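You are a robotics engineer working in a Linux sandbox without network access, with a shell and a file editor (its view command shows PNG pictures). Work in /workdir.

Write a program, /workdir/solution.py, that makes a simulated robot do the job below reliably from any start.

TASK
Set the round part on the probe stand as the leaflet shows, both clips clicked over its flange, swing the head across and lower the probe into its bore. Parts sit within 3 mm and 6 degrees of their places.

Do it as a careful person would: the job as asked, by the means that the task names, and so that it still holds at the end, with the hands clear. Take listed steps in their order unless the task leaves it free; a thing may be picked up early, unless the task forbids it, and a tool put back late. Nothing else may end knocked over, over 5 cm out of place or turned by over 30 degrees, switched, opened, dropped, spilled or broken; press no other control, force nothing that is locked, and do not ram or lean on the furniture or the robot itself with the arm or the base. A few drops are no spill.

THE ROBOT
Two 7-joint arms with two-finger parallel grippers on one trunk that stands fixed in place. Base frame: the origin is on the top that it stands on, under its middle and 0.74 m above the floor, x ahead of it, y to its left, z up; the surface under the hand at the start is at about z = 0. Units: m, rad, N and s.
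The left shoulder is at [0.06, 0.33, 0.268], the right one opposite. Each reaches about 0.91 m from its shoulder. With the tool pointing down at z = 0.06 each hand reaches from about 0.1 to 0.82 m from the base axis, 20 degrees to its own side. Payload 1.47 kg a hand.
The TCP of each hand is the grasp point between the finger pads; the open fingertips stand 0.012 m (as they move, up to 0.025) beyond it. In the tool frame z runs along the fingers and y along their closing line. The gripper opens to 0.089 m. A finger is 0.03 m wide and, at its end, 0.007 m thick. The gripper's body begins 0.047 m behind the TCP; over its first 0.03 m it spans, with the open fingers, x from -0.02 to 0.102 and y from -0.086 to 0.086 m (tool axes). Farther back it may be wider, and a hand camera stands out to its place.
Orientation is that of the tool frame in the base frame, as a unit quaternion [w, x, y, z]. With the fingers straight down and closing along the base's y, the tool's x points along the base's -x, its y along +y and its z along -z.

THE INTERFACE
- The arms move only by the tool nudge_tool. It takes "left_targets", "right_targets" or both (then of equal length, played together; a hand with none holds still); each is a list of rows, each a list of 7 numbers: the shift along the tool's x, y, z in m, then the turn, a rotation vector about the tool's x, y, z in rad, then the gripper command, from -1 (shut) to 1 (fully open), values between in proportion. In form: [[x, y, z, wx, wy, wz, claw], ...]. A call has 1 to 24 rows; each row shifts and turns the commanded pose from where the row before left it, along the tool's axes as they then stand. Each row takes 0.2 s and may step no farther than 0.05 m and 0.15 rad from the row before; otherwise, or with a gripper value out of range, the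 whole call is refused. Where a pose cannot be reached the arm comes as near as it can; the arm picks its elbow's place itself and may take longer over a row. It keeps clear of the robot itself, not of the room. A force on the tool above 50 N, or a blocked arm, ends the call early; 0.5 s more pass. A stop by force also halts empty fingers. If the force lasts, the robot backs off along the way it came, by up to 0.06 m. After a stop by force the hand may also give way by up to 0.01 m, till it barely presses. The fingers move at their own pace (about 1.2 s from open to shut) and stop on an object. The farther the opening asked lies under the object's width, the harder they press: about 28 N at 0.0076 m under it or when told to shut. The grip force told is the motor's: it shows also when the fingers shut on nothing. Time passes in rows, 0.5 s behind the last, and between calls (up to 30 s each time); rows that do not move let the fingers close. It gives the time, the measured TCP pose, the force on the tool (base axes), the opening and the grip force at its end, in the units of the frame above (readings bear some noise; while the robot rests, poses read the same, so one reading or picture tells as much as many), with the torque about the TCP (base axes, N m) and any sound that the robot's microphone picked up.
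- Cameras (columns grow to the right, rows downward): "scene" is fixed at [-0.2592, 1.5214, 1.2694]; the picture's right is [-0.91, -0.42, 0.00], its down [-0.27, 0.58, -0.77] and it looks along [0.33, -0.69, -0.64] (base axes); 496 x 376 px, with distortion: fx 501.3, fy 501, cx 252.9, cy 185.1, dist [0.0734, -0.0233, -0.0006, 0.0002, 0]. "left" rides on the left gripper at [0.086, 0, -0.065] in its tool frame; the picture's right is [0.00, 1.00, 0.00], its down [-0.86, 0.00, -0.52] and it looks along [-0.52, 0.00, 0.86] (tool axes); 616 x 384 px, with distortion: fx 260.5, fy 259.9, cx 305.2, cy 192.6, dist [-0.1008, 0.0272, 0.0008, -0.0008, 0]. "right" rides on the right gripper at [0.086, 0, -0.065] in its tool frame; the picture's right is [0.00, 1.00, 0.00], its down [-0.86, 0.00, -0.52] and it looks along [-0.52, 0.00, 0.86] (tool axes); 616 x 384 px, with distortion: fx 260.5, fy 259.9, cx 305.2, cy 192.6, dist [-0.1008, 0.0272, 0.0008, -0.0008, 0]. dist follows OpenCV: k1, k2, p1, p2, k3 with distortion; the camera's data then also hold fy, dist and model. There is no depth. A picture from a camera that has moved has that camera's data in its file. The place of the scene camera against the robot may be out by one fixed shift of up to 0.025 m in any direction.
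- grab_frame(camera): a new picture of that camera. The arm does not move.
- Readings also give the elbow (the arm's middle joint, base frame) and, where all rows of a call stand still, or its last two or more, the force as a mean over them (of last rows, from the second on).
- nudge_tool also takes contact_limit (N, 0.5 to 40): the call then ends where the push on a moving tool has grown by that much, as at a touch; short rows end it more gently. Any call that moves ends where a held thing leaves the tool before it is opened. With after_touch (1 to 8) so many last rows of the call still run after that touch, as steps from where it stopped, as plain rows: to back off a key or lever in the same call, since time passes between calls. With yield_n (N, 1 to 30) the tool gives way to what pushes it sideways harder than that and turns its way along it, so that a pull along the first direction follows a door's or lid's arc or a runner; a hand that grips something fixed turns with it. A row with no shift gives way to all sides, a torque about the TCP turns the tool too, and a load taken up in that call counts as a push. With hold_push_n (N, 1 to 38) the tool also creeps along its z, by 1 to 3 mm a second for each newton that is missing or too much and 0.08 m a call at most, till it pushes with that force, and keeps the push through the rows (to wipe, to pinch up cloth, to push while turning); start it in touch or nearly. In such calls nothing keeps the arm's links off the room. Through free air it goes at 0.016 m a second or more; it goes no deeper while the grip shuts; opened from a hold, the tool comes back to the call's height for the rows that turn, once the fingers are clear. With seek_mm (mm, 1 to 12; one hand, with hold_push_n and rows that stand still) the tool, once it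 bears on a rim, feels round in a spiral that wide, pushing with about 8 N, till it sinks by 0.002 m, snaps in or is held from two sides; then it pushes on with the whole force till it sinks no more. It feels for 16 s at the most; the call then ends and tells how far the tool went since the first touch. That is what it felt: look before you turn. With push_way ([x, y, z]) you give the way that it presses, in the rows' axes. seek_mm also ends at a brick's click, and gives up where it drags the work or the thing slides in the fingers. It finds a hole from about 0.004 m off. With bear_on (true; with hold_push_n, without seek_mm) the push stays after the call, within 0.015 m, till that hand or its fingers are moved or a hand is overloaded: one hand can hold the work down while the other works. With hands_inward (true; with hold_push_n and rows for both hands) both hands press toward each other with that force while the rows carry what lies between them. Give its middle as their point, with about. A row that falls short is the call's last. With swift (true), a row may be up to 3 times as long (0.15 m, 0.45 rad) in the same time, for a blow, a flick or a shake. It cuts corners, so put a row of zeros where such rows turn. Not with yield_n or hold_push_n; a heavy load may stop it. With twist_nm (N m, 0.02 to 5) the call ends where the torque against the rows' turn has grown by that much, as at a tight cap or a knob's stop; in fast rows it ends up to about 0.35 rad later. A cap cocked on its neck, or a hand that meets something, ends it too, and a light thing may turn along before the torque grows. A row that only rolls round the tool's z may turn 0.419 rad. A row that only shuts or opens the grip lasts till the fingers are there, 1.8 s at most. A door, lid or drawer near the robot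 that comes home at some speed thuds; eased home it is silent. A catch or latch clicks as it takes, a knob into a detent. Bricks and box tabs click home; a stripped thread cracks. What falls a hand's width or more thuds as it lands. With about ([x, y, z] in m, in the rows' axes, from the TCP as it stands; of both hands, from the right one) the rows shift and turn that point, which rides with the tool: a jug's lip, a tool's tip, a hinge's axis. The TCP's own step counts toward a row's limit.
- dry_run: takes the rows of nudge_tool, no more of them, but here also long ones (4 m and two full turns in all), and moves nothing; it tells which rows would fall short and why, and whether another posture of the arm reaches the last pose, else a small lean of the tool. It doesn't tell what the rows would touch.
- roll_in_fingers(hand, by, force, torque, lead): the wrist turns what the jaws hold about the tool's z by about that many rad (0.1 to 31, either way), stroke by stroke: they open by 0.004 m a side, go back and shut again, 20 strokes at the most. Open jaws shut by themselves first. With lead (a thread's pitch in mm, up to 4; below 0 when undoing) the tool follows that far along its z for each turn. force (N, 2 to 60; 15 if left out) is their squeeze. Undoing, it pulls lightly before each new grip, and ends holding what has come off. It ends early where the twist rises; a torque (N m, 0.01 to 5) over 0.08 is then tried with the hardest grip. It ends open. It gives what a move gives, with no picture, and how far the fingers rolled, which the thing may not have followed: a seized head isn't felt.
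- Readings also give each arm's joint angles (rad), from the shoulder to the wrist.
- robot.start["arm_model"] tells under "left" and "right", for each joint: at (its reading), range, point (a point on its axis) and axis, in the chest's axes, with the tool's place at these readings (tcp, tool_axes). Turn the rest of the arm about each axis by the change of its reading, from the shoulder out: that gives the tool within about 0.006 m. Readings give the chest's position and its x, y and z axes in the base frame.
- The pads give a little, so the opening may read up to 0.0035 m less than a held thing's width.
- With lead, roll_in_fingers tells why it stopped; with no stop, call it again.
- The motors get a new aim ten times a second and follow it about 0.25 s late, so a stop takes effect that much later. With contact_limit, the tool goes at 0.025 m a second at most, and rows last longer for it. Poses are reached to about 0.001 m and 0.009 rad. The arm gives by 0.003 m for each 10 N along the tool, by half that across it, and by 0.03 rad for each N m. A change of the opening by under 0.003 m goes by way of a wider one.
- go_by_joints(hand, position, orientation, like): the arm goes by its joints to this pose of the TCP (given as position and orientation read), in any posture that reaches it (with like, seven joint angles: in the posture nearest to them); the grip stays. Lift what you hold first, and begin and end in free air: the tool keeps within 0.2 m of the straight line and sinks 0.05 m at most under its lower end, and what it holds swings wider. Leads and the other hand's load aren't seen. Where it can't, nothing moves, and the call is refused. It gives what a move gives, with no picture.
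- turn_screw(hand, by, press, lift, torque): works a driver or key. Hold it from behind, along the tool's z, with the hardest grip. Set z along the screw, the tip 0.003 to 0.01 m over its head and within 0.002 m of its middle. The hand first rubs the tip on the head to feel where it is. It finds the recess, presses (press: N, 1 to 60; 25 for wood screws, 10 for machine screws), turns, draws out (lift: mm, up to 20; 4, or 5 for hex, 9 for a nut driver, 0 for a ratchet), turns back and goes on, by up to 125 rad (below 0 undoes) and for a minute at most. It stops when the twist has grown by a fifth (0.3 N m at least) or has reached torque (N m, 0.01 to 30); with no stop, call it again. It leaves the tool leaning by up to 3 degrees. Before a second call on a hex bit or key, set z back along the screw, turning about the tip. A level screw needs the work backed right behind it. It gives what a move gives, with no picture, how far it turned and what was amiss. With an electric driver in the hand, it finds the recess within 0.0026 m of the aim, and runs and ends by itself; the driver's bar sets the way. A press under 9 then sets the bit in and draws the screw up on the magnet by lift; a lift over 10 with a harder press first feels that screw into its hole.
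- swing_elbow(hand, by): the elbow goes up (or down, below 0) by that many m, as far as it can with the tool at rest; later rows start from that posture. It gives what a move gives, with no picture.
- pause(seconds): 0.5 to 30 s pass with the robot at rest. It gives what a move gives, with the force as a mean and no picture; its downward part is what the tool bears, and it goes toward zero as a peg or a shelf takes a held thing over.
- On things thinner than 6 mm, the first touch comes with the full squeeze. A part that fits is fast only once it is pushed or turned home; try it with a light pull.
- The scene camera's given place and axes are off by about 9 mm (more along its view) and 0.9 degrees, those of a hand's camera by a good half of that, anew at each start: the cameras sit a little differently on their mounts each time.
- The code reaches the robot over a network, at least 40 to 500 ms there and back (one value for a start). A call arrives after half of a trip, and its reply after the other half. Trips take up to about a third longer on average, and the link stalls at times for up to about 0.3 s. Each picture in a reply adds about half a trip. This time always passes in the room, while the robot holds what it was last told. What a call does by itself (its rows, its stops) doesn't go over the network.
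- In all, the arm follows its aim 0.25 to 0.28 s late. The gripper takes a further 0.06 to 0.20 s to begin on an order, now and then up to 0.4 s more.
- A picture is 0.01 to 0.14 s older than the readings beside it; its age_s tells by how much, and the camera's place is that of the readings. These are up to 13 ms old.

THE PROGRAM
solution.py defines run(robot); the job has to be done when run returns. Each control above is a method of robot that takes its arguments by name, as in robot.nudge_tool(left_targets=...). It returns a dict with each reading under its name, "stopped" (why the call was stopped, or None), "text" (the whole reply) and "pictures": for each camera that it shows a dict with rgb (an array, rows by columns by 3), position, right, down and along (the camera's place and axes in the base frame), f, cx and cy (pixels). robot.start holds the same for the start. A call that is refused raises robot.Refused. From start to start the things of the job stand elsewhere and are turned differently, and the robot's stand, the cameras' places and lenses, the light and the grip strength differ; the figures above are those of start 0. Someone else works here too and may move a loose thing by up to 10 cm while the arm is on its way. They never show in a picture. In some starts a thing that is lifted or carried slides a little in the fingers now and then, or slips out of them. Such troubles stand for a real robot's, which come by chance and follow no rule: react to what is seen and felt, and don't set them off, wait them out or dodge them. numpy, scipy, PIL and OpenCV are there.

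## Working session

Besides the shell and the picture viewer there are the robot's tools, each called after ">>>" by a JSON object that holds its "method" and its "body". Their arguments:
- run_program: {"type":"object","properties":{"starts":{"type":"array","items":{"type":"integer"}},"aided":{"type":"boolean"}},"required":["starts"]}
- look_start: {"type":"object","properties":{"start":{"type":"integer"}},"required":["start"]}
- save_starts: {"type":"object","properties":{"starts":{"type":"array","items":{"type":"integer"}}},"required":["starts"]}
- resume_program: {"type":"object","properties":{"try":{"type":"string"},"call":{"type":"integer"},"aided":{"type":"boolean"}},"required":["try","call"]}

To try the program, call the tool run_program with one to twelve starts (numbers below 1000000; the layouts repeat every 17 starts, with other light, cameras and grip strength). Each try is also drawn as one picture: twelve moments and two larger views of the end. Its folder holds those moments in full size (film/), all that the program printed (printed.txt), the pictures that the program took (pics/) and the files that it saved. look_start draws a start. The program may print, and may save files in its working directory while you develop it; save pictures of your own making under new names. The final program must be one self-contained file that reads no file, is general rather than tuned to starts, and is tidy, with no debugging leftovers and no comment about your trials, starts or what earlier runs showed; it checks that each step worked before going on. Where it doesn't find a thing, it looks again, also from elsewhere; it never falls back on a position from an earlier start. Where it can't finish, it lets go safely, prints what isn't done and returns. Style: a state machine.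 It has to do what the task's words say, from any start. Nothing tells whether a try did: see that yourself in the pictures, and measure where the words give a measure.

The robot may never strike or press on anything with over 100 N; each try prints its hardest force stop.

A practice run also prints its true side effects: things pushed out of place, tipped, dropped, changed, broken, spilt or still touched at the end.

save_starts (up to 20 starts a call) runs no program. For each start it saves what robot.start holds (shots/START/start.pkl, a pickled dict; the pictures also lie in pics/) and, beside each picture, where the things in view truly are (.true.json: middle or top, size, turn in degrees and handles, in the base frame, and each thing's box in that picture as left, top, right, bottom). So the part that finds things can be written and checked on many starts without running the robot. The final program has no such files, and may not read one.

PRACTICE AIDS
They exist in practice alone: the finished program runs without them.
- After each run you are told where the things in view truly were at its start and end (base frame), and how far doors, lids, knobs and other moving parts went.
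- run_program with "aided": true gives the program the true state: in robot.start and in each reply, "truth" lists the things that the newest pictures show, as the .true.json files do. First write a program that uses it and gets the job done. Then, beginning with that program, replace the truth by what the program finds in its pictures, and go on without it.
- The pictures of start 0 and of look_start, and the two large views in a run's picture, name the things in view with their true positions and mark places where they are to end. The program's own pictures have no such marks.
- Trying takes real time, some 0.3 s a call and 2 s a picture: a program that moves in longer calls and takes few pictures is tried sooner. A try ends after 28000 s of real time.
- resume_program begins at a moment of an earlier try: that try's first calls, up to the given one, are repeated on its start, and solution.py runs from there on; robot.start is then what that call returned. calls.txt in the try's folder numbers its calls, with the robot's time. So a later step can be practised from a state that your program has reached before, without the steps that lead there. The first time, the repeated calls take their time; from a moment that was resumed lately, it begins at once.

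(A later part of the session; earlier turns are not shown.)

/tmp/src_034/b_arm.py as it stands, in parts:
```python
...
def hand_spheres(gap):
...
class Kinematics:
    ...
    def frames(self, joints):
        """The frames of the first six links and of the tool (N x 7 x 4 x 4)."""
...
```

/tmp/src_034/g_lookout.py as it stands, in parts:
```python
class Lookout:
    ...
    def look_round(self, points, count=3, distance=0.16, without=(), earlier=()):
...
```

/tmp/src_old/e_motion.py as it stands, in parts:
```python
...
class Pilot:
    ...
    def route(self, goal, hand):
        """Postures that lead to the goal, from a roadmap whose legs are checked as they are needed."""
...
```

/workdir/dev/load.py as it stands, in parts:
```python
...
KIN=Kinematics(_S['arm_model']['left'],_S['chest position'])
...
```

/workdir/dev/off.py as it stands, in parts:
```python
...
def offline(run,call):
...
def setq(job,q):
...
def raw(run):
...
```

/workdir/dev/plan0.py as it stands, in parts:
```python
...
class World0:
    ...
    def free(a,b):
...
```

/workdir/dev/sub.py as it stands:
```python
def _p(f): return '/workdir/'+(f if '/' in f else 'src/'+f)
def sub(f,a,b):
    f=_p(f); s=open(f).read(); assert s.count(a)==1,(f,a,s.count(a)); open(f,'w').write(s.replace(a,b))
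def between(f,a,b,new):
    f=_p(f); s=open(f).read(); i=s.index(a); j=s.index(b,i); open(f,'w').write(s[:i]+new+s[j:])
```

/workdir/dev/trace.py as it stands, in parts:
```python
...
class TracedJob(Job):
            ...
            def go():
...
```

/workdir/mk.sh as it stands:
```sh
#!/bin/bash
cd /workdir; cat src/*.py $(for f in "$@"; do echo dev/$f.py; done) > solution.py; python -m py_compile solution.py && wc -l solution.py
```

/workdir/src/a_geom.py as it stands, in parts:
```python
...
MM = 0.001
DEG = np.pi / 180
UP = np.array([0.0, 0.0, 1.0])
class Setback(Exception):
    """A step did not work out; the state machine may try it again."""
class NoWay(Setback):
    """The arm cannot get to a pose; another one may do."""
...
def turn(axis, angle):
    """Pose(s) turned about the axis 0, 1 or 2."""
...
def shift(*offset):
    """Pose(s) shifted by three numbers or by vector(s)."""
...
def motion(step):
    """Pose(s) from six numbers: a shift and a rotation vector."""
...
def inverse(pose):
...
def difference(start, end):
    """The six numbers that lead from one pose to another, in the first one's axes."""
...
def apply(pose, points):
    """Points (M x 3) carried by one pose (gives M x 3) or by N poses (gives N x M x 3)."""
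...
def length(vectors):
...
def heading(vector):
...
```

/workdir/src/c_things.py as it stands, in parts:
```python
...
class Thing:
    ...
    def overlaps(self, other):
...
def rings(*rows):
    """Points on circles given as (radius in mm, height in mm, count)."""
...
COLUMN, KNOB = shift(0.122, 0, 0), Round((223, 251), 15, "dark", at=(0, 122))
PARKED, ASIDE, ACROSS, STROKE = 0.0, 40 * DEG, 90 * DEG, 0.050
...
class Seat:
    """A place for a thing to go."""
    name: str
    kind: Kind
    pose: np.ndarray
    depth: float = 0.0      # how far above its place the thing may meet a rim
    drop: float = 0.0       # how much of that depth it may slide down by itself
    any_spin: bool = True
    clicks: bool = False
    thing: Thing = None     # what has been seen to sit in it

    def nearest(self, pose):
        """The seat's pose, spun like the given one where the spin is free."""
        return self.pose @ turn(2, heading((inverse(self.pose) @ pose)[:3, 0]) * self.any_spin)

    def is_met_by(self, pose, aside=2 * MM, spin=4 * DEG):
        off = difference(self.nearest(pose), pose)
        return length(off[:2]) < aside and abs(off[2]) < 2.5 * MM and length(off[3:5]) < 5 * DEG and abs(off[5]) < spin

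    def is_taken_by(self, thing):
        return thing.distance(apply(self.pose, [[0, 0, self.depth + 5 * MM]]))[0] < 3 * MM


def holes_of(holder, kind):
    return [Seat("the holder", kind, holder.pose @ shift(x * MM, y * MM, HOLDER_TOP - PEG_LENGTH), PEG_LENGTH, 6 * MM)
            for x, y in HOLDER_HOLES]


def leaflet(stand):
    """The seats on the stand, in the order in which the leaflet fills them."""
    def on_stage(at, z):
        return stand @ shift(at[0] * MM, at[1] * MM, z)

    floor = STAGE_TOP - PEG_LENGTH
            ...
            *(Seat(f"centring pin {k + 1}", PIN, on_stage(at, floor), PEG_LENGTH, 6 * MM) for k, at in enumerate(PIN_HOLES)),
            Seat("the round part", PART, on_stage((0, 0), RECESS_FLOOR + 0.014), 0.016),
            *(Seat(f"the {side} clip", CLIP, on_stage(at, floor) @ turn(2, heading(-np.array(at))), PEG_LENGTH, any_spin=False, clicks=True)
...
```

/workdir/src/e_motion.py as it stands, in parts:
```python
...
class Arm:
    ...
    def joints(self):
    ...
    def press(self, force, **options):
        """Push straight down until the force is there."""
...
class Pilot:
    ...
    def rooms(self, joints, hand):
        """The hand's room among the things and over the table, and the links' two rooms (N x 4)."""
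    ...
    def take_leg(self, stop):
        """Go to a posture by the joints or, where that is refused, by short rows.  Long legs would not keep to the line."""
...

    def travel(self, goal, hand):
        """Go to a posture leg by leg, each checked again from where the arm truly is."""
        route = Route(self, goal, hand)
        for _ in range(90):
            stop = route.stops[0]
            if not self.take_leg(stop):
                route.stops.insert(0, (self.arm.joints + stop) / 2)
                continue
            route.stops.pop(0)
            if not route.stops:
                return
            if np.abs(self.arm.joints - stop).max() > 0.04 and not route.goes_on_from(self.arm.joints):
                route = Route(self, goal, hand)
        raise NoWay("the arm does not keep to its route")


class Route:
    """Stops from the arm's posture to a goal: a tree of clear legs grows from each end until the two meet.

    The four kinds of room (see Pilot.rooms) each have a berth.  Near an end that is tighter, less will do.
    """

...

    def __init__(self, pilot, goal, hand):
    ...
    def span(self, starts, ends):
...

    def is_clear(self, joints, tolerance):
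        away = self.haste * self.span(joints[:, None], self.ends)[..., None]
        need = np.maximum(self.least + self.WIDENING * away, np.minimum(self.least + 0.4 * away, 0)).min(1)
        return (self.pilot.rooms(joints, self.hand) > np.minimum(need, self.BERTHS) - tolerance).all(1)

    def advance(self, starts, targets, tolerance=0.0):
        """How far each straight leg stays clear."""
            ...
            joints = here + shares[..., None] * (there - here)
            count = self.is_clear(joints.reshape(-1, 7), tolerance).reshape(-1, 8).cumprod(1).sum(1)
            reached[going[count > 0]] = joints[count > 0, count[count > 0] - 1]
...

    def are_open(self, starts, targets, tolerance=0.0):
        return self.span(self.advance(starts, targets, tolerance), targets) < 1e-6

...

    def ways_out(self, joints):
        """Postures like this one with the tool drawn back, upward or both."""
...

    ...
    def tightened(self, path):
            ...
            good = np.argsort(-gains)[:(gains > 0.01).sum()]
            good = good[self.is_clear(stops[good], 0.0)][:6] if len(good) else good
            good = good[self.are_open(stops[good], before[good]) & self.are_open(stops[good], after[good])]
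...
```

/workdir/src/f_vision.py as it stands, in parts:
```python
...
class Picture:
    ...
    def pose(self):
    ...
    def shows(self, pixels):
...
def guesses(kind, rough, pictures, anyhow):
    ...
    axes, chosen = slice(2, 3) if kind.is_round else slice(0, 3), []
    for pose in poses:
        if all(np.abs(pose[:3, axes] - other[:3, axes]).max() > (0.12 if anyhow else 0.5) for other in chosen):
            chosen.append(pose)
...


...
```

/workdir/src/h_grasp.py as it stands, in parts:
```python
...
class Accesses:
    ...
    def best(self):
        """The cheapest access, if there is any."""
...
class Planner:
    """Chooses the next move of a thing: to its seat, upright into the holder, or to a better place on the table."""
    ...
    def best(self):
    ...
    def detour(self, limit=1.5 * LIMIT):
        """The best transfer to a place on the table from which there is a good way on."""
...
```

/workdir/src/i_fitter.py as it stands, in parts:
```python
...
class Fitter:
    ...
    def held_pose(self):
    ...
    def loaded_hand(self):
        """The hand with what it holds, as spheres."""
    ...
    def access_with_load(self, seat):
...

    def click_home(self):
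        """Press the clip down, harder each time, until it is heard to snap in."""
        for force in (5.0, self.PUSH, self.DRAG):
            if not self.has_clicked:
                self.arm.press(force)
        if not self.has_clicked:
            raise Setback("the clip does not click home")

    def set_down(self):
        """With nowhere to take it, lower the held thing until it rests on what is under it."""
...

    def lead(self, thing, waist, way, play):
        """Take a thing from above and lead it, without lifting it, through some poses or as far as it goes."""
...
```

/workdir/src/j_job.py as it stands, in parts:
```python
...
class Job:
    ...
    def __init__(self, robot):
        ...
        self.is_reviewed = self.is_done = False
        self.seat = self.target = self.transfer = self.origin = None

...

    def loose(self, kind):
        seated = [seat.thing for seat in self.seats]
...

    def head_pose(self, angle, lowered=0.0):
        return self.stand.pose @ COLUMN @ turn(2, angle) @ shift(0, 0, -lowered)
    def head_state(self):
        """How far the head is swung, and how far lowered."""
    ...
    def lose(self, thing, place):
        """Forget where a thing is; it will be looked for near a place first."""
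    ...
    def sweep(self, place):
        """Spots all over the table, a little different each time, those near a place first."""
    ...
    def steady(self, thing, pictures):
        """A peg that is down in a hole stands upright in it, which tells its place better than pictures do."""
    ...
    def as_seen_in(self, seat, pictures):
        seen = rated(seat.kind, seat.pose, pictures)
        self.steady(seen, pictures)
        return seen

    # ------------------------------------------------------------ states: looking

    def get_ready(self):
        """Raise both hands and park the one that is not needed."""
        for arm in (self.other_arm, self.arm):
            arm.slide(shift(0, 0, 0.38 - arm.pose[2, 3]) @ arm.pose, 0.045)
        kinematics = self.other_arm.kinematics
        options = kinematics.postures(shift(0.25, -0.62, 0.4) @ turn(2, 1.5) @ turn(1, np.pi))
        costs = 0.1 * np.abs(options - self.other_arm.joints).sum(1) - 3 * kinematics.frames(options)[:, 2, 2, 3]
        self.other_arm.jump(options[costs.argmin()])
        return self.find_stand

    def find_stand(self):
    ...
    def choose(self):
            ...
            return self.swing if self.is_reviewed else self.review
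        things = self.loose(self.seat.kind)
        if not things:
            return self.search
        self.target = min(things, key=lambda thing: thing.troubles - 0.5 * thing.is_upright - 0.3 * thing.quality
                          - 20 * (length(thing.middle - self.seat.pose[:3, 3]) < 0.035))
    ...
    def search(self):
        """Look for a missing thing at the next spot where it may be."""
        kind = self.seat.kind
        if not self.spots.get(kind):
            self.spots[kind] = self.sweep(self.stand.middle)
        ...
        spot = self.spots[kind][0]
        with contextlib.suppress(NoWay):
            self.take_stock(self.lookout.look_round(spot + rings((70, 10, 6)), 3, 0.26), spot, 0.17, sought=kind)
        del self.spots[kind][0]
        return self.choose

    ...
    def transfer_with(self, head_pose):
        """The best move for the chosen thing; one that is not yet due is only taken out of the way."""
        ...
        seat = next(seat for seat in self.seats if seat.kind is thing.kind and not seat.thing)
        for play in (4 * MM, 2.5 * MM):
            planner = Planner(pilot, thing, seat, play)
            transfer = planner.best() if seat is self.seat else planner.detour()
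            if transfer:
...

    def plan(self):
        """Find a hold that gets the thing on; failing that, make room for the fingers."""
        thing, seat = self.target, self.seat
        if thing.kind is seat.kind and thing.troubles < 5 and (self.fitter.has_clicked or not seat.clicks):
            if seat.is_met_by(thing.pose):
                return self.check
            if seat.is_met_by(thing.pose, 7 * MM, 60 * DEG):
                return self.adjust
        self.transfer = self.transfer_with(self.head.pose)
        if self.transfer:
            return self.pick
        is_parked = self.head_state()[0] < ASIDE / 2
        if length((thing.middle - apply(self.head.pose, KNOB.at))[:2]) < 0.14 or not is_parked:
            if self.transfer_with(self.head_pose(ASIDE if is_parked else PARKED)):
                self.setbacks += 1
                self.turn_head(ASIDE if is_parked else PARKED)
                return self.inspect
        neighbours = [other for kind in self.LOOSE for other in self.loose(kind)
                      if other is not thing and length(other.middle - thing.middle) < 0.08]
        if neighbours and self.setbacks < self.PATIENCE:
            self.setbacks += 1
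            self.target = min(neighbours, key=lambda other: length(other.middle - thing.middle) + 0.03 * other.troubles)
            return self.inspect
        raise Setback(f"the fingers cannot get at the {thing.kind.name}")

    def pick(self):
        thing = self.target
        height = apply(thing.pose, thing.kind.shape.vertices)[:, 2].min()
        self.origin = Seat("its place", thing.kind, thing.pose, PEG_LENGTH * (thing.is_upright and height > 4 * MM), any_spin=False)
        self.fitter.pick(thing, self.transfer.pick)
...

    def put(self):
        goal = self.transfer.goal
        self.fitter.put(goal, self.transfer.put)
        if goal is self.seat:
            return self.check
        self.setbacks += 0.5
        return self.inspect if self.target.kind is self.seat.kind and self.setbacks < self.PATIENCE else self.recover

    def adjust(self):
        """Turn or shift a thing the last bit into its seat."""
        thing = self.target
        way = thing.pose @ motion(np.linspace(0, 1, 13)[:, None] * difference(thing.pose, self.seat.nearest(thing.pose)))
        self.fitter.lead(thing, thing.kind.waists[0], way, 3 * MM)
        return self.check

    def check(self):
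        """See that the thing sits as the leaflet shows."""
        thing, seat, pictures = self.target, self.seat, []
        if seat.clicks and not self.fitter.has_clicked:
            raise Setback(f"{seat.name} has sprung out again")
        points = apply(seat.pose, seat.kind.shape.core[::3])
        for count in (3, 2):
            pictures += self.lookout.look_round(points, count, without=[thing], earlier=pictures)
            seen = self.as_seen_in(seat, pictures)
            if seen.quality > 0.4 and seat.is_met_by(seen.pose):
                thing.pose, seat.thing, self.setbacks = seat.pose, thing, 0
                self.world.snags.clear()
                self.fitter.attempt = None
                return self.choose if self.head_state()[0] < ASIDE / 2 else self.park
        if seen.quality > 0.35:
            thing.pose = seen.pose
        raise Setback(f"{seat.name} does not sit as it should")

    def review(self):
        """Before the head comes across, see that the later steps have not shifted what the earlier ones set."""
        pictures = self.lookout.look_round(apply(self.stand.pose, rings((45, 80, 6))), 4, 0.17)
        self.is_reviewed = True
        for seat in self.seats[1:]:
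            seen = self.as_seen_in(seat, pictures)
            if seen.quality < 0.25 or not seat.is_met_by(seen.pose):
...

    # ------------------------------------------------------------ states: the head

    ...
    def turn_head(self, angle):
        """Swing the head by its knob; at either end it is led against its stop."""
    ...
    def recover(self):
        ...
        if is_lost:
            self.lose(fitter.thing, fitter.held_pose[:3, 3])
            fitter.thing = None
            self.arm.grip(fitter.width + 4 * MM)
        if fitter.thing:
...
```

```bash
cd /workdir; export OMP_NUM_THREADS=1; cat > t.py <<'E'
exec(open('/workdir/dev/off.py').read())
for run,call,ks in (('041_start103',402,(414,415,416,417,418,419,420,501)),('041_start108',446,(449,450,451,452,453,454,500))):
    R=raw(run); job=offline(run,call); tr=job.transfer_with(job.head.pose); f=job.fitter
    if '103' in run:
        job.world.things.remove(job.target); job.arm.opening=0; job.arm.reply['left_finger_gap']=f.width=tr.pick.width; f.thing=job.target; f.in_hand=inverse(tr.pick.hold); setq(job,np.array(R[411][2]['left_joint angles']))
        goal=(f.access_with_load(tr.goal) or tr.put).joints; hand=f.loaded_hand()
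    else: goal=tr.pick.joints; hand=hand_spheres(tr.pick.opening)
    print(run,'goal',goal.round(2),(KIN.frames(goal)[0,6,:3,3]*1e3).round(),(job.pilot.rooms(goal[None],hand)*1e3).round(1))
    for k in ks:
        like=np.array(R[k][1]['like']); got=np.array(R[k][2]['left_joint angles'])
        print(k,like.round(2),(got-like).round(2),(job.pilot.rooms(np.array([like,got]),hand)*1e3).round(1).tolist())
    print((job.pilot.rooms(np.linspace(got,goal,6),hand)*1e3).round(1))
E
python t.py
```

```text
041_start103 goal [ 1.24  0.03 -0.42  2.64  0.45  0.19 -0.37] [363.  28.  75.] [[ 30.   37.4  30.  107.9]]
414 [ 1.2  -0.04 -0.41  2.63  0.34  0.25 -0.28] [-0.08  0.    0.08 -0.   -0.    0.01  0.  ] [[30.0, 56.7, 30.0, 109.1], [30.0, 56.5, 30.0, 109.2]]
415 [ 1.22 -0.03 -0.42  2.64  0.36  0.25 -0.3 ] [-0.09 -0.    0.09 -0.   -0.01  0.    0.01] [[30.0, 53.9, 30.0, 108.4], [30.0, 54.7, 30.0, 108.6]]
416 [ 1.22 -0.04 -0.42  2.64  0.36  0.24 -0.3 ] [-0.09 -0.    0.09  0.   -0.01  0.    0.01] [[30.0, 53.4, 30.0, 107.9], [30.0, 53.9, 30.0, 108.0]]
417 [ 1.21 -0.06 -0.42  2.65  0.33  0.26 -0.28] [-0.09  0.    0.09  0.    0.01 -0.   -0.01] [[30.0, 58.3, 30.0, 107.6], [30.0, 58.8, 30.0, 107.2]]
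418 [ 1.21 -0.04 -0.41  2.63  0.36  0.26 -0.3 ] [-0.09  0.    0.09 -0.   -0.   -0.    0.  ] [[30.0, 56.8, 30.0, 108.9], [30.0, 57.1, 30.0, 109.0]]
419 [ 1.22 -0.03 -0.41  2.63  0.37  0.25 -0.3 ] [-0.09  0.    0.09 -0.   -0.    0.    0.  ] [[30.0, 56.2, 30.0, 109.1], [30.0, 56.6, 30.0, 109.1]]
420 [ 1.22 -0.03 -0.41  2.62  0.37  0.25 -0.3 ] [-0.09 -0.    0.09 -0.    0.    0.   -0.  ] [[30.0, 56.0, 30.0, 109.1], [30.0, 56.9, 30.0, 109.2]]
501 [ 1.22 -0.03 -0.41  2.62  0.37  0.25 -0.3 ] [-0.09  0.    0.09 -0.    0.    0.    0.  ] [[30.0, 56.1, 30.0, 109.2], [30.0, 56.6, 30.0, 109.2]]
[[ 30.   56.6  30.  109.2]
 [ 30.   52.6  30.  109. ]
 [ 30.   48.6  30.  108.9]
 [ 30.   44.8  30.  108.7]
 [ 30.   41.   30.  108.4]
 [ 30.   37.4  30.  107.9]]
041_start108 goal [ 2.83 -0.81 -0.92  3.01 -0.73  1.44  1.7 ] [ 55. 218.  69.] [[18.1 37.  30.  13.8]]
449 [ 2.74 -0.79 -0.84  2.96 -0.63  1.48  1.55] [-0.08  0.05  0.08  0.01  0.05 -0.04 -0.05] [[30.0, 56.4, 30.0, 25.0], [30.0, 56.3, 30.0, 25.0]]
450 [ 2.79 -0.78 -0.85  2.97 -0.66  1.47  1.63] [-0.09  0.07  0.1   0.01  0.06 -0.05 -0.07] [[30.0, 52.4, 30.0, 24.9], [30.0, 52.2, 30.0, 25.4]]
451 [ 2.8  -0.78 -0.85  2.97 -0.66  1.46  1.66] [-0.1   0.06  0.12  0.01  0.06 -0.05 -0.07] [[30.0, 51.2, 30.0, 24.9], [30.0, 51.3, 30.0, 24.8]]
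452 [ 2.79 -0.77 -0.84  2.97 -0.66  1.45  1.66] [-0.1   0.06  0.1   0.01  0.06 -0.05 -0.07] [[30.0, 51.2, 30.0, 24.8], [30.0, 51.2, 30.0, 25.3]]
453 [ 2.8  -0.77 -0.84  2.97 -0.66  1.45  1.66] [-0.1   0.06  0.1   0.01  0.06 -0.05 -0.07] [[30.0, 51.2, 30.0, 25.0], [30.0, 51.2, 30.0, 25.3]]
454 [ 2.8  -0.77 -0.84  2.97 -0.66  1.45  1.66] [-0.1   0.06  0.1   0.01  0.06 -0.05 -0.07] [[30.0, 51.2, 30.0, 25.0], [30.0, 51.2, 30.0, 25.3]]
500 [ 2.8  -0.77 -0.84  2.97 -0.66  1.45  1.66] [-0.1   0.06  0.1   0.01  0.06 -0.05 -0.07] [[30.0, 51.2, 30.0, 25.0], [30.0, 51.2, 30.0, 25.3]]
[[30.  51.2 30.  25.3]
 [30.  48.7 30.  23.3]
 [27.5 46.1 30.  21.1]
 [24.5 43.2 30.  18.7]
 [21.3 40.2 30.  16.3]
 [18.1 37.  30.  13.8]]
```

```bash
cd /workdir; cat > t.py <<'E'
import glob,re,numpy as np
np.set_printoptions(precision=1,suppress=True,linewidth=190)
D={}
for r in sorted(glob.glob('/workdir/runs/03[4-9]*')+glob.glob('/workdir/runs/04*')):
    for l in open(r+'/log.txt'):
        m=re.match(r'# (check|review) (.*?) (\d\.\d+|-\d\.\d+) \[(.*)\]',l)
        if m:
            k=re.sub(r' \d|left |right ','',m[2]); v=np.array(m[4].split(),float)
            D.setdefault((m[1],k),[]).append([float(m[3]),np.hypot(*v[:2]),v[2],np.hypot(*v[3:5]),v[5]])
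for k,v in D.items():
    v=np.array(v); v=v[v[:,0]>0.3]; print(k,len(v)); 
    for n,c in zip('q xy z tilt spin'.split(),v.T): print('   ',n,np.percentile(c*(10 if n=='q' else 1),[0,5,25,50,75,95,100]))
E
python t.py
```

```text
('check', 'the glass insert') 31
    q [5.2 5.2 5.6 6.  6.1 6.6 6.7]
    xy [0.1 0.3 0.5 0.7 0.9 1.2 1.5]
    z [-1.8 -1.5 -1.  -0.8 -0.7 -0.5 -0.1]
    tilt [0.  0.1 0.3 0.6 1.2 1.7 2.1]
    spin [0. 0. 0. 0. 0. 0. 0.]
('check', 'centring pin') 108
    q [4.5 4.7 5.6 6.1 6.5 7.2 7.6]
    xy [0.1 0.1 0.3 0.5 0.6 1.  1.8]
    z [0. 0. 0. 0. 0. 0. 0.]
    tilt [0. 0. 0. 0. 0. 0. 0.]
    spin [ 0.  0.  0.  0.  0. -0.  0.]
('check', 'the round part') 33
    q [5.1 5.1 5.5 5.8 6.1 6.4 6.6]
    xy [0.1 0.2 0.8 0.9 1.6 2.3 3. ]
    z [-0.8 -0.7 -0.3  0.   0.2  0.3  0.7]
    tilt [0.3 0.4 1.3 2.1 2.4 2.9 3.3]
    spin [0. 0. 0. 0. 0. 0. 0.]
('check', 'the clip') 56
    q [4.6 5.1 5.3 5.6 6.  6.8 7.1]
    xy [0.1 0.1 0.2 0.4 0.6 1.1 1.2]
    z [ 0. -0.  0.  0.  0.  0.  0.]
    tilt [0. 0. 0. 0. 0. 0. 0.]
    spin [-7.3 -6.1 -1.  -0.2  0.9  3.1  3.9]
('review', 'centring pin') 60
    q [3.7 4.7 5.3 5.6 5.8 6.2 6.6]
    xy [0.  0.1 0.3 0.4 0.6 0.8 1. ]
    z [0. 0. 0. 0. 0. 0. 0.]
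    tilt [0. 0. 0. 0. 0. 0. 0.]
    spin [ 0.  0. -0.  0.  0.  0.  0.]
('review', 'the round part') 26
    q [5.  5.6 5.9 6.1 6.3 6.7 6.7]
    xy [0.1 0.1 0.4 0.7 1.2 2.  2.8]
    z [-0.6 -0.6 -0.4 -0.2 -0.2  0.1  0.3]
    tilt [0.1 0.5 0.8 1.2 1.5 1.9 2. ]
    spin [ 0.  0.  0. -0.  0.  0.  0.]
('review', 'the clip') 52
    q [5.  5.3 5.6 5.8 6.  6.6 6.8]
    xy [0.  0.1 0.2 0.5 0.6 0.9 1. ]
    z [0. 0. 0. 0. 0. 0. 0.]
    tilt [0. 0. 0. 0. 0. 0. 0.]
    spin [-3.6 -1.6 -0.7 -0.1  1.1  2.4  3.9]
```

```bash
cd /workdir; rm -rf src_bak_0830; cp -r src src_bak_0830; cat > t.py <<'E'
exec(open('/workdir/dev/sub.py').read())
# seats
between('c_things.py','    clicks: bool = False\n','    def is_taken_by','''    clicks: bool = False
    slack: float = 3 * MM   # how far aside the thing may be seen to sit
    leeway: float = 1.0     # on that slack and on the spin; it grows whenever the thing has to be adjusted
    thing: Thing = None     # what has been seen to sit in it

    def nearest(self, pose):
        """The seat's pose, spun like the given one where the spin is free."""
        return self.pose @ turn(2, heading((inverse(self.pose) @ pose)[:3, 0]) * self.any_spin)

    def is_near(self, pose, aside=7 * MM, spin=60 * DEG):
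        """Whether a pose is down and level in the seat, and no farther aside or spun than given."""
        middle = shift(self.kind.shape.middle * UP)
        off = difference(self.nearest(pose) @ middle, pose @ middle)
        is_down = -2.5 * MM < off[2] < 1.5 * MM and length(off[3:5]) < 4.5 * DEG
        return is_down and length(off[:2]) < aside and abs(off[5]) < spin

    def is_met_by(self, pose, leeway=1.0):
        return self.is_near(pose, leeway * self.leeway * self.slack, leeway * self.leeway * 3.5 * DEG)

''')
sub('c_things.py','RECESS_FLOOR + 0.014), 0.016),','RECESS_FLOOR + 0.014), 0.016, slack=1.6 * MM),')
# guesses
sub('f_vision.py','''    for pose in poses:
        if all(np.abs(pose[:3, axes]''','''    for pose in poses[poses[:, 2, 2] > -0.8] if kind.anchor else poses:
        if all(np.abs(pose[:3, axes]''')
# click
between('i_fitter.py','    def click_home','    def set_down','''    def click_home(self):
        """Press the clip right home, harder each time, until it has been heard to snap in."""
        for force in (7.0, 10.0, self.DRAG):
            self.arm.press(force)
            if self.has_clicked:
                return
        raise Setback("the clip does not click home")

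''')
# routes
sub('e_motion.py','not route.goes_on_from(self.arm.joints)','not route.goes_on_from(self.arm.joints, stop)')
sub('e_motion.py','def is_clear(self, joints, tolerance):','def is_clear(self, joints):')
sub('e_motion.py','np.minimum(need, self.BERTHS) - tolerance)','np.minimum(need, self.BERTHS))')
sub('e_motion.py','def advance(self, starts, targets, tolerance=0.0):','def advance(self, starts, targets):')
sub('e_motion.py','self.is_clear(joints.reshape(-1, 7), tolerance)','self.is_clear(joints.reshape(-1, 7))')
sub('e_motion.py','self.is_clear(stops[good], 0.0)','self.is_clear(stops[good])')
between('e_motion.py','    def are_open','    def ways_out','''    def are_open(self, starts, targets):
        return self.span(self.advance(starts, targets), targets) < 1e-6

    def goes_on_from(self, joints, stop):
        """Whether the next leg is about as clear from where the arm has come to as from the stop it was sent to."""
        count = int(self.span(stop, self.stops[0]) / self.STEP) + 2
        planned, actual = (self.pilot.rooms(np.linspace(start, self.stops[0], count), self.hand)
                           for start in (stop, joints))
        return (actual > np.minimum(planned, self.BERTHS) - 3 * MM).all()

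''')
between('e_motion.py','    def travel','\n\nclass Route','''    def travel(self, goal, hand):
        """Go to a posture leg by leg, each checked again from where the arm truly is."""
        for _ in range(6):
            if self.take_route(Route(self, goal, hand)):
                return
        raise NoWay("the arm does not keep to its route")

    def take_route(self, route):
        """Tells whether the arm has come to the route's end."""
        while route.stops:
            stop = route.stops[0]
            if not self.take_leg(stop):
                route.stops.insert(0, (self.arm.joints + stop) / 2)
                continue
            route.stops.pop(0)
            is_off = np.abs(self.arm.joints - stop).max() > 0.04
            if route.stops and is_off and not route.goes_on_from(self.arm.joints, stop):
                return False
        return True
''')
# job
sub('j_job.py','self.seat = self.target = self.transfer = self.origin = None','self.seat = self.target = self.transfer = self.origin = self.missing = None')
between('j_job.py','    def loose(self, kind):','    def head_pose','''    def loose(self, *kinds):
        seated = [seat.thing for seat in self.seats]
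        return [thing for thing in self.world.things if thing.kind in kinds and thing not in seated]

    def blockers(self):
        """The loose things that lie where the next one is to go."""
        return [thing for thing in self.loose(*self.LOOSE) if thing.overlaps(Thing(self.seat.kind, self.seat.pose))]

''')
sub('j_job.py','''        self.steady(seen, pictures)
        return seen
''','''        self.steady(seen, pictures)
        return seen

    def sits(self, thing, seat, leeway=1.0):
        """Whether close-ups show a thing in its seat; if it shows near it, its pose is corrected."""
        points, pictures = apply(seat.pose, seat.kind.shape.core[::3]), []
        for count in (3, 2):
            pictures += self.lookout.look_round(points, count, without=[thing], earlier=pictures)
            seen = self.as_seen_in(seat, pictures)
            if seen.quality > 0.4 and seat.is_met_by(seen.pose, leeway):
                return True
        if seen.quality > 0.35:
            thing.pose = seen.pose
        return False
''')
sub('j_job.py','''        things = self.loose(self.seat.kind)
        if not things:
            return self.search
''','''        things = self.blockers() or self.loose(self.seat.kind)
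        if not things:
            self.missing = self.seat.kind
            return self.search
''')
between('j_job.py','        kind = self.seat.kind\n        if not self.spots','        with contextlib.suppress(NoWay):\n            self.take_stock','''        kind = self.missing
        if not self.spots.setdefault(kind, self.sweep(self.stand.middle)):
            del self.spots[kind]
            self.setbacks += 3
            raise Setback(f"no {kind.name} is to be seen")
        spot = self.spots[kind].pop(0)
''')
sub('j_job.py','''        del self.spots[kind][0]
''','')
sub('j_job.py','''        for play in (4 * MM, 2.5 * MM):
            planner = Planner(pilot, thing, seat, play)
            transfer = planner.best() if seat is self.seat else planner.detour()''','''        is_due = seat is self.seat and all(other is thing for other in self.blockers())
        for play in (4 * MM, 2.5 * MM):
            planner = Planner(pilot, thing, seat, play)
            transfer = planner.best() if is_due else planner.detour()''')
between('j_job.py','    def plan(self):','    def pick(self):','''    def plan(self):
        """Find a hold that gets the thing on, unless it is in its seat or nearly so."""
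        thing, seat = self.target, self.seat
        if thing.kind is seat.kind and thing.troubles < 5 and (self.fitter.has_clicked or not seat.clicks):
            if seat.is_met_by(thing.pose):
                return self.check
            if seat.is_near(thing.pose):
                return self.adjust
        self.transfer = self.transfer_with(self.head.pose)
        return self.pick if self.transfer else self.make_room

    def make_room(self):
        """The fingers cannot get at the thing: swing the head out of their way, or take a neighbour away first."""
        thing = self.target
        self.setbacks += 1
        is_parked = self.head_state()[0] < ASIDE / 2
        if length((thing.middle - apply(self.head.pose, KNOB.at))[:2]) < 0.14 or not is_parked:
            angle = ASIDE if is_parked else PARKED
            if self.transfer_with(self.head_pose(angle)):
                self.turn_head(angle)
                return self.inspect
        neighbours = {other: length(other.middle - thing.middle) for other in self.loose(*self.LOOSE)}
        neighbours = {other: gap + 0.03 * other.troubles for other, gap in neighbours.items() if 0 < gap < 0.08}
        if not neighbours or self.setbacks >= self.PATIENCE:
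            raise Setback(f"the fingers cannot get at the {thing.kind.name}")
        self.target = min(neighbours, key=neighbours.get)
        return self.inspect

''')
between('j_job.py','    def put(self):','    def adjust','''    def put(self):
        thing, goal = self.target, self.transfer.goal
        self.fitter.put(goal, self.transfer.put)
        if goal is self.seat:
            thing.troubles = 0
            return self.check
        self.setbacks += 0.5
        is_due = thing.kind is self.seat.kind and not self.blockers()
        return self.inspect if is_due and self.setbacks < self.PATIENCE else self.recover

''')
between('j_job.py','    def adjust(self):','    # ------------------------------------------------------------ states: the head','''    def adjust(self):
        """Turn or shift a thing the last bit into its seat."""
        thing, seat = self.target, self.seat
        seat.leeway += 0.15
        way = motion(np.linspace(0, 1, 13)[:, None] * difference(thing.pose, seat.nearest(thing.pose)))
        self.fitter.lead(thing, thing.kind.waists[0], thing.pose @ way, 3 * MM)
        return self.check

    def check(self):
        """See that the thing sits as the leaflet shows."""
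        thing, seat = self.target, self.seat
        if seat.clicks and not self.fitter.has_clicked:
            raise Setback(f"{seat.name} has sprung out again")
        if not self.sits(thing, seat):
            raise Setback(f"{seat.name} does not sit as it should")
        thing.pose, seat.thing, self.setbacks = seat.pose, thing, 0
        self.world.snags.clear()
        self.fitter.attempt = None
        return self.choose if self.head_state()[0] < ASIDE / 2 else self.park

    def review(self):
        """Before the head comes across, see that the later steps have not shifted what the earlier ones set."""
        pictures = self.lookout.look_round(apply(self.stand.pose, rings((45, 80, 6))), 4, 0.17)
        self.is_reviewed = True
        for seat in self.seats[1:]:
            seen = self.as_seen_in(seat, pictures)
            if not (seen.quality > 0.25 and seat.is_met_by(seen.pose, 1.3) or self.sits(seat.thing, seat, 1.3)):
                seat.thing.troubles, seat.thing = 0, None
        return self.choose

''')
sub('j_job.py','''            self.lose(fitter.thing, fitter.held_pose[:3, 3])
            fitter.thing = None
''','''            self.lose(fitter.thing, fitter.held_pose[:3, 3])
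            self.missing, fitter.thing = fitter.thing.kind, None
''')
E
python t.py && grep -n "is_met_by\|goes_on_from\|loose(" dev/*.py | cut -c1-140
```

```text
dev/crop.py:4:    job=layout(k); y0=job.stand.pose[1,3]; t=min(job.loose(kind),key=lambda t:length((t.middle[:2]-[0,y0])*1e3-at))
dev/mklay.py:7:    if not any(t.kind is GLASS for t in old): old+=offline(r,last(r,0)).loose(GLASS)
dev/plan1.py:13:        if not job.loose(kind): continue
dev/plan1.py:14:        thing=min(job.loose(kind),key=lambda t:-0.5*t.is_upright-0.3*t.quality)
dev/routes.py:12:        if not job.loose(kind): continue
dev/routes.py:13:        thing=job.target=min(job.loose(kind),key=lambda t:-0.5*t.is_upright-0.3*t.quality)
dev/trace.py:46:                if name=='find_stand' or t in s.loose(s.seat.kind): r.note('   ',describe(t))
dev/trace.py:48:        if name=='inspect_holder': r.note('   ',*map(describe,s.loose(HOLDER)))
dev/why.py:3:    thing=min(job.loose(kind),key=lambda t:length(t.middle[:2]*1e3-at)); world=job.world.altered([thing]); holds=holds_round(th
```

```bash
cd /workdir; cat > t.py <<'E'
exec(open('/workdir/dev/sub.py').read())
between('e_motion.py','    def take_route','\n\nclass Route','''    def take_route(self, route):
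        """Tells whether the arm has come to the route's end."""
        for _ in range(60):
            stop = route.stops[0]
            if not self.take_leg(stop):
                route.stops.insert(0, (self.arm.joints + stop) / 2)
                continue
            route.stops.pop(0)
            if not route.stops:
                return True
            if np.abs(self.arm.joints - stop).max() > 0.04 and not route.goes_on_from(self.arm.joints, stop):
                break
        return False
''')
E
python t.py; ./mk.sh; awk 'length>120{print FILENAME":"FNR": "$0}' src/*.py; python -m pyflakes solution.py 2>&1 | head; python - <<'E'
import re,ast
s=open('/workdir/solution.py').read(); t=ast.parse(s)
names=set()
for n in ast.walk(t):
    if isinstance(n,(ast.FunctionDef,ast.ClassDef)): names.add(n.name)
    if isinstance(n,ast.Name) and isinstance(n.ctx,ast.Store): names.add(n.id)
    if isinstance(n,ast.Attribute) and isinstance(n.ctx,ast.Store): names.add(n.attr)
    if isinstance(n,ast.alias): names.add(n.asname or n.name)
    if isinstance(n,ast.arg): names.add(n.arg)
print([n for n in names if len(re.findall(r'\b'+n+r'\b',s))<2])
E
```

```text
2166 solution.py
src/a_geom.py:154:             out[near] = np.min([out[near]] + [p.distance(local) for p, gap in zip(self.pieces, gaps) if gap < horizon], 0)
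src/b_arm.py:124:         room = np.minimum(self.hand_room(frames[:, 6], hand), self.pedestal_room(centres[:, wrist], radii[wrist] + 0.028))
src/c_things.py:123:             samples={"red": np.vstack([rings((6.5, 35, 6), (6.5, 46.5, 6)), lattice([13, 19, 25], [-4.5, 4.5], [31.5])]),
src/c_things.py:172:             *(Seat(f"centring pin {k + 1}", PIN, on_stage(at, floor), PEG_LENGTH, 6 * MM) for k, at in enumerate(PIN_HOLES)),
src/c_things.py:174:             *(Seat(f"the {side} clip", CLIP, on_stage(at, floor) @ turn(2, heading(-np.array(at))), PEG_LENGTH, any_spin=False, clicks=True)
src/d_world.py:33:         """Heights that cover the leaflets.  Their ends overhang, so each rises from its foot whatever shows under it."""
src/d_world.py:81:         out = np.minimum(self.clutter.distance(flat), np.minimum(self.FAR_SIDE - flat[:, 0], flat[:, 1] - self.RIGHT_SIDE))
src/e_motion.py:125:                 + 0.04 / (np.minimum(np.abs(joints[:, 5]), 0.5) + 0.02) + 3.5 * ramp(np.abs(joints[:, 4]), 1.3, 2.2) - 0.3)
src/e_motion.py:147:         """Go to a posture by the joints or, where that is refused, by short rows.  Long legs would not keep to the line."""
src/e_motion.py:274:         floor, rise = max(self.tool_points(self.ends)[:, 2].max() + 0.02, 0.16), 0.03 if self.pilot.arm.opening else 0.004
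src/e_motion.py:300:         path = np.vstack([np.linspace(a, b, int(np.abs(a - b).max()) + 2)[:-1] for a, b in zip(path, path[1:])] + [path[-1:]])
src/f_vision.py:50:         self.stated[:3, :3] = Rotation.from_matrix(np.stack([data["right"], data["down"], data["along"]], 1)).as_matrix()
src/f_vision.py:157:             found.append((points, normals, pixels + offset[:, None] * normals, (top > 0.045) & (np.abs(offset) < reach)))
src/f_vision.py:204:             views = inverse(picture.pose @ motion(trials[:, 6:])) @ pose @ about @ motion(trials[:, :6]) @ inverse(about)
src/f_vision.py:228:     axis = pose[:3, 2] * (UP if pose[2, 2] > np.cos(8 * DEG) else 1 - UP if kind.is_round and abs(pose[2, 2]) < 0.15 else 1)
src/f_vision.py:291:     poses = shift(random.normal(size=(count, 3)) * (0.13 if kind.anchor else 0.09) * kind.shape.reach * [1, 1, is_free]) @ rough
src/h_grasp.py:31:     poses = shift(0, 0, (low + high) / 2) @ turn(1, np.pi + tilts) @ shift(np.stack([across, 0 * across, along - tip], 1))
src/h_grasp.py:85:         tips, open_tips = (part[(part[:, 3] < 2 * MM) & (np.abs(part[:, 0]) > 0.013)] for part in (self.shut, self.opened))
src/h_grasp.py:111:         """Whether the thing itself comes no nearer to its neighbours on this way; out of a hole it leads straight up."""
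src/h_grasp.py:146:         alike = (self.holds.tilts == self.holds.tilts[hold]) & np.isfinite(self.costs[spin]) & (self.checks[spin] == done)
src/h_grasp.py:287:         """A flat thing that has fallen over is set down flat, or on its rim so that it tips flat, or first on its side."""
src/h_grasp.py:295:                 transfer = best_transfer(accesses, accesses_to(goal, self.pilot, self.world, accesses.holds), goal, limit)
src/h_grasp.py:312:                 options.append((posture[0] + 0.3 * abs(np.cos(spin)), Access(grips[1], lift, posture[1], hold, width, opening)))
src/i_fitter.py:8:     TOUCH, PUSH, DRAG = 4.0, 8.0, 13.0      # forces: a first contact, pressing home, and the most for anything that slides
src/i_fitter.py:34:         return np.vstack([hand_spheres(self.arm.gap), np.insert(apply(self.in_hand, shape.core[::2]), 3, 0.4 * shape.reach, 1)])
src/i_fitter.py:57:         if not self.arm.slide(shift(lift * max(1 - done @ lift / (lift @ lift), 0)) @ self.arm.aim, contact_limit=self.DRAG):
src/i_fitter.py:85:         return inverse(self.arm.pose) @ (far if picture.support(kind, far) > picture.support(kind, near) + 0.15 else near)
src/j_job.py:39:         left = [f"setting {seat.name}" for seat in self.seats if not seat.thing] if self.seats else ["finding the stand"]
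src/j_job.py:95:         spots = lattice(range(-20, 600, 190), range(-120, 900, 190), [0]) + self.pilot.random.uniform(-0.05, 0.05, 3) * [1, 1, 0]
src/j_job.py:189:             seen = rated(HOLDER, fit(HOLDER, holder.pose, pictures, (8, 5), np.diag([4 * MM, 4 * MM, 0, 0, 0, 4 * DEG])), pictures)
src/j_job.py:205:                 thing = self.target = min(seen, key=lambda other: length(other.middle - thing.middle) - 0.1 * other.is_sure)
src/j_job.py:265:         self.origin = Seat("its place", thing.kind, thing.pose, PEG_LENGTH * (thing.is_upright and height > 4 * MM), any_spin=False)
python3.13: No module named pyflakes
['PAD_LENGTH', 'PAD_THICKNESS']
```

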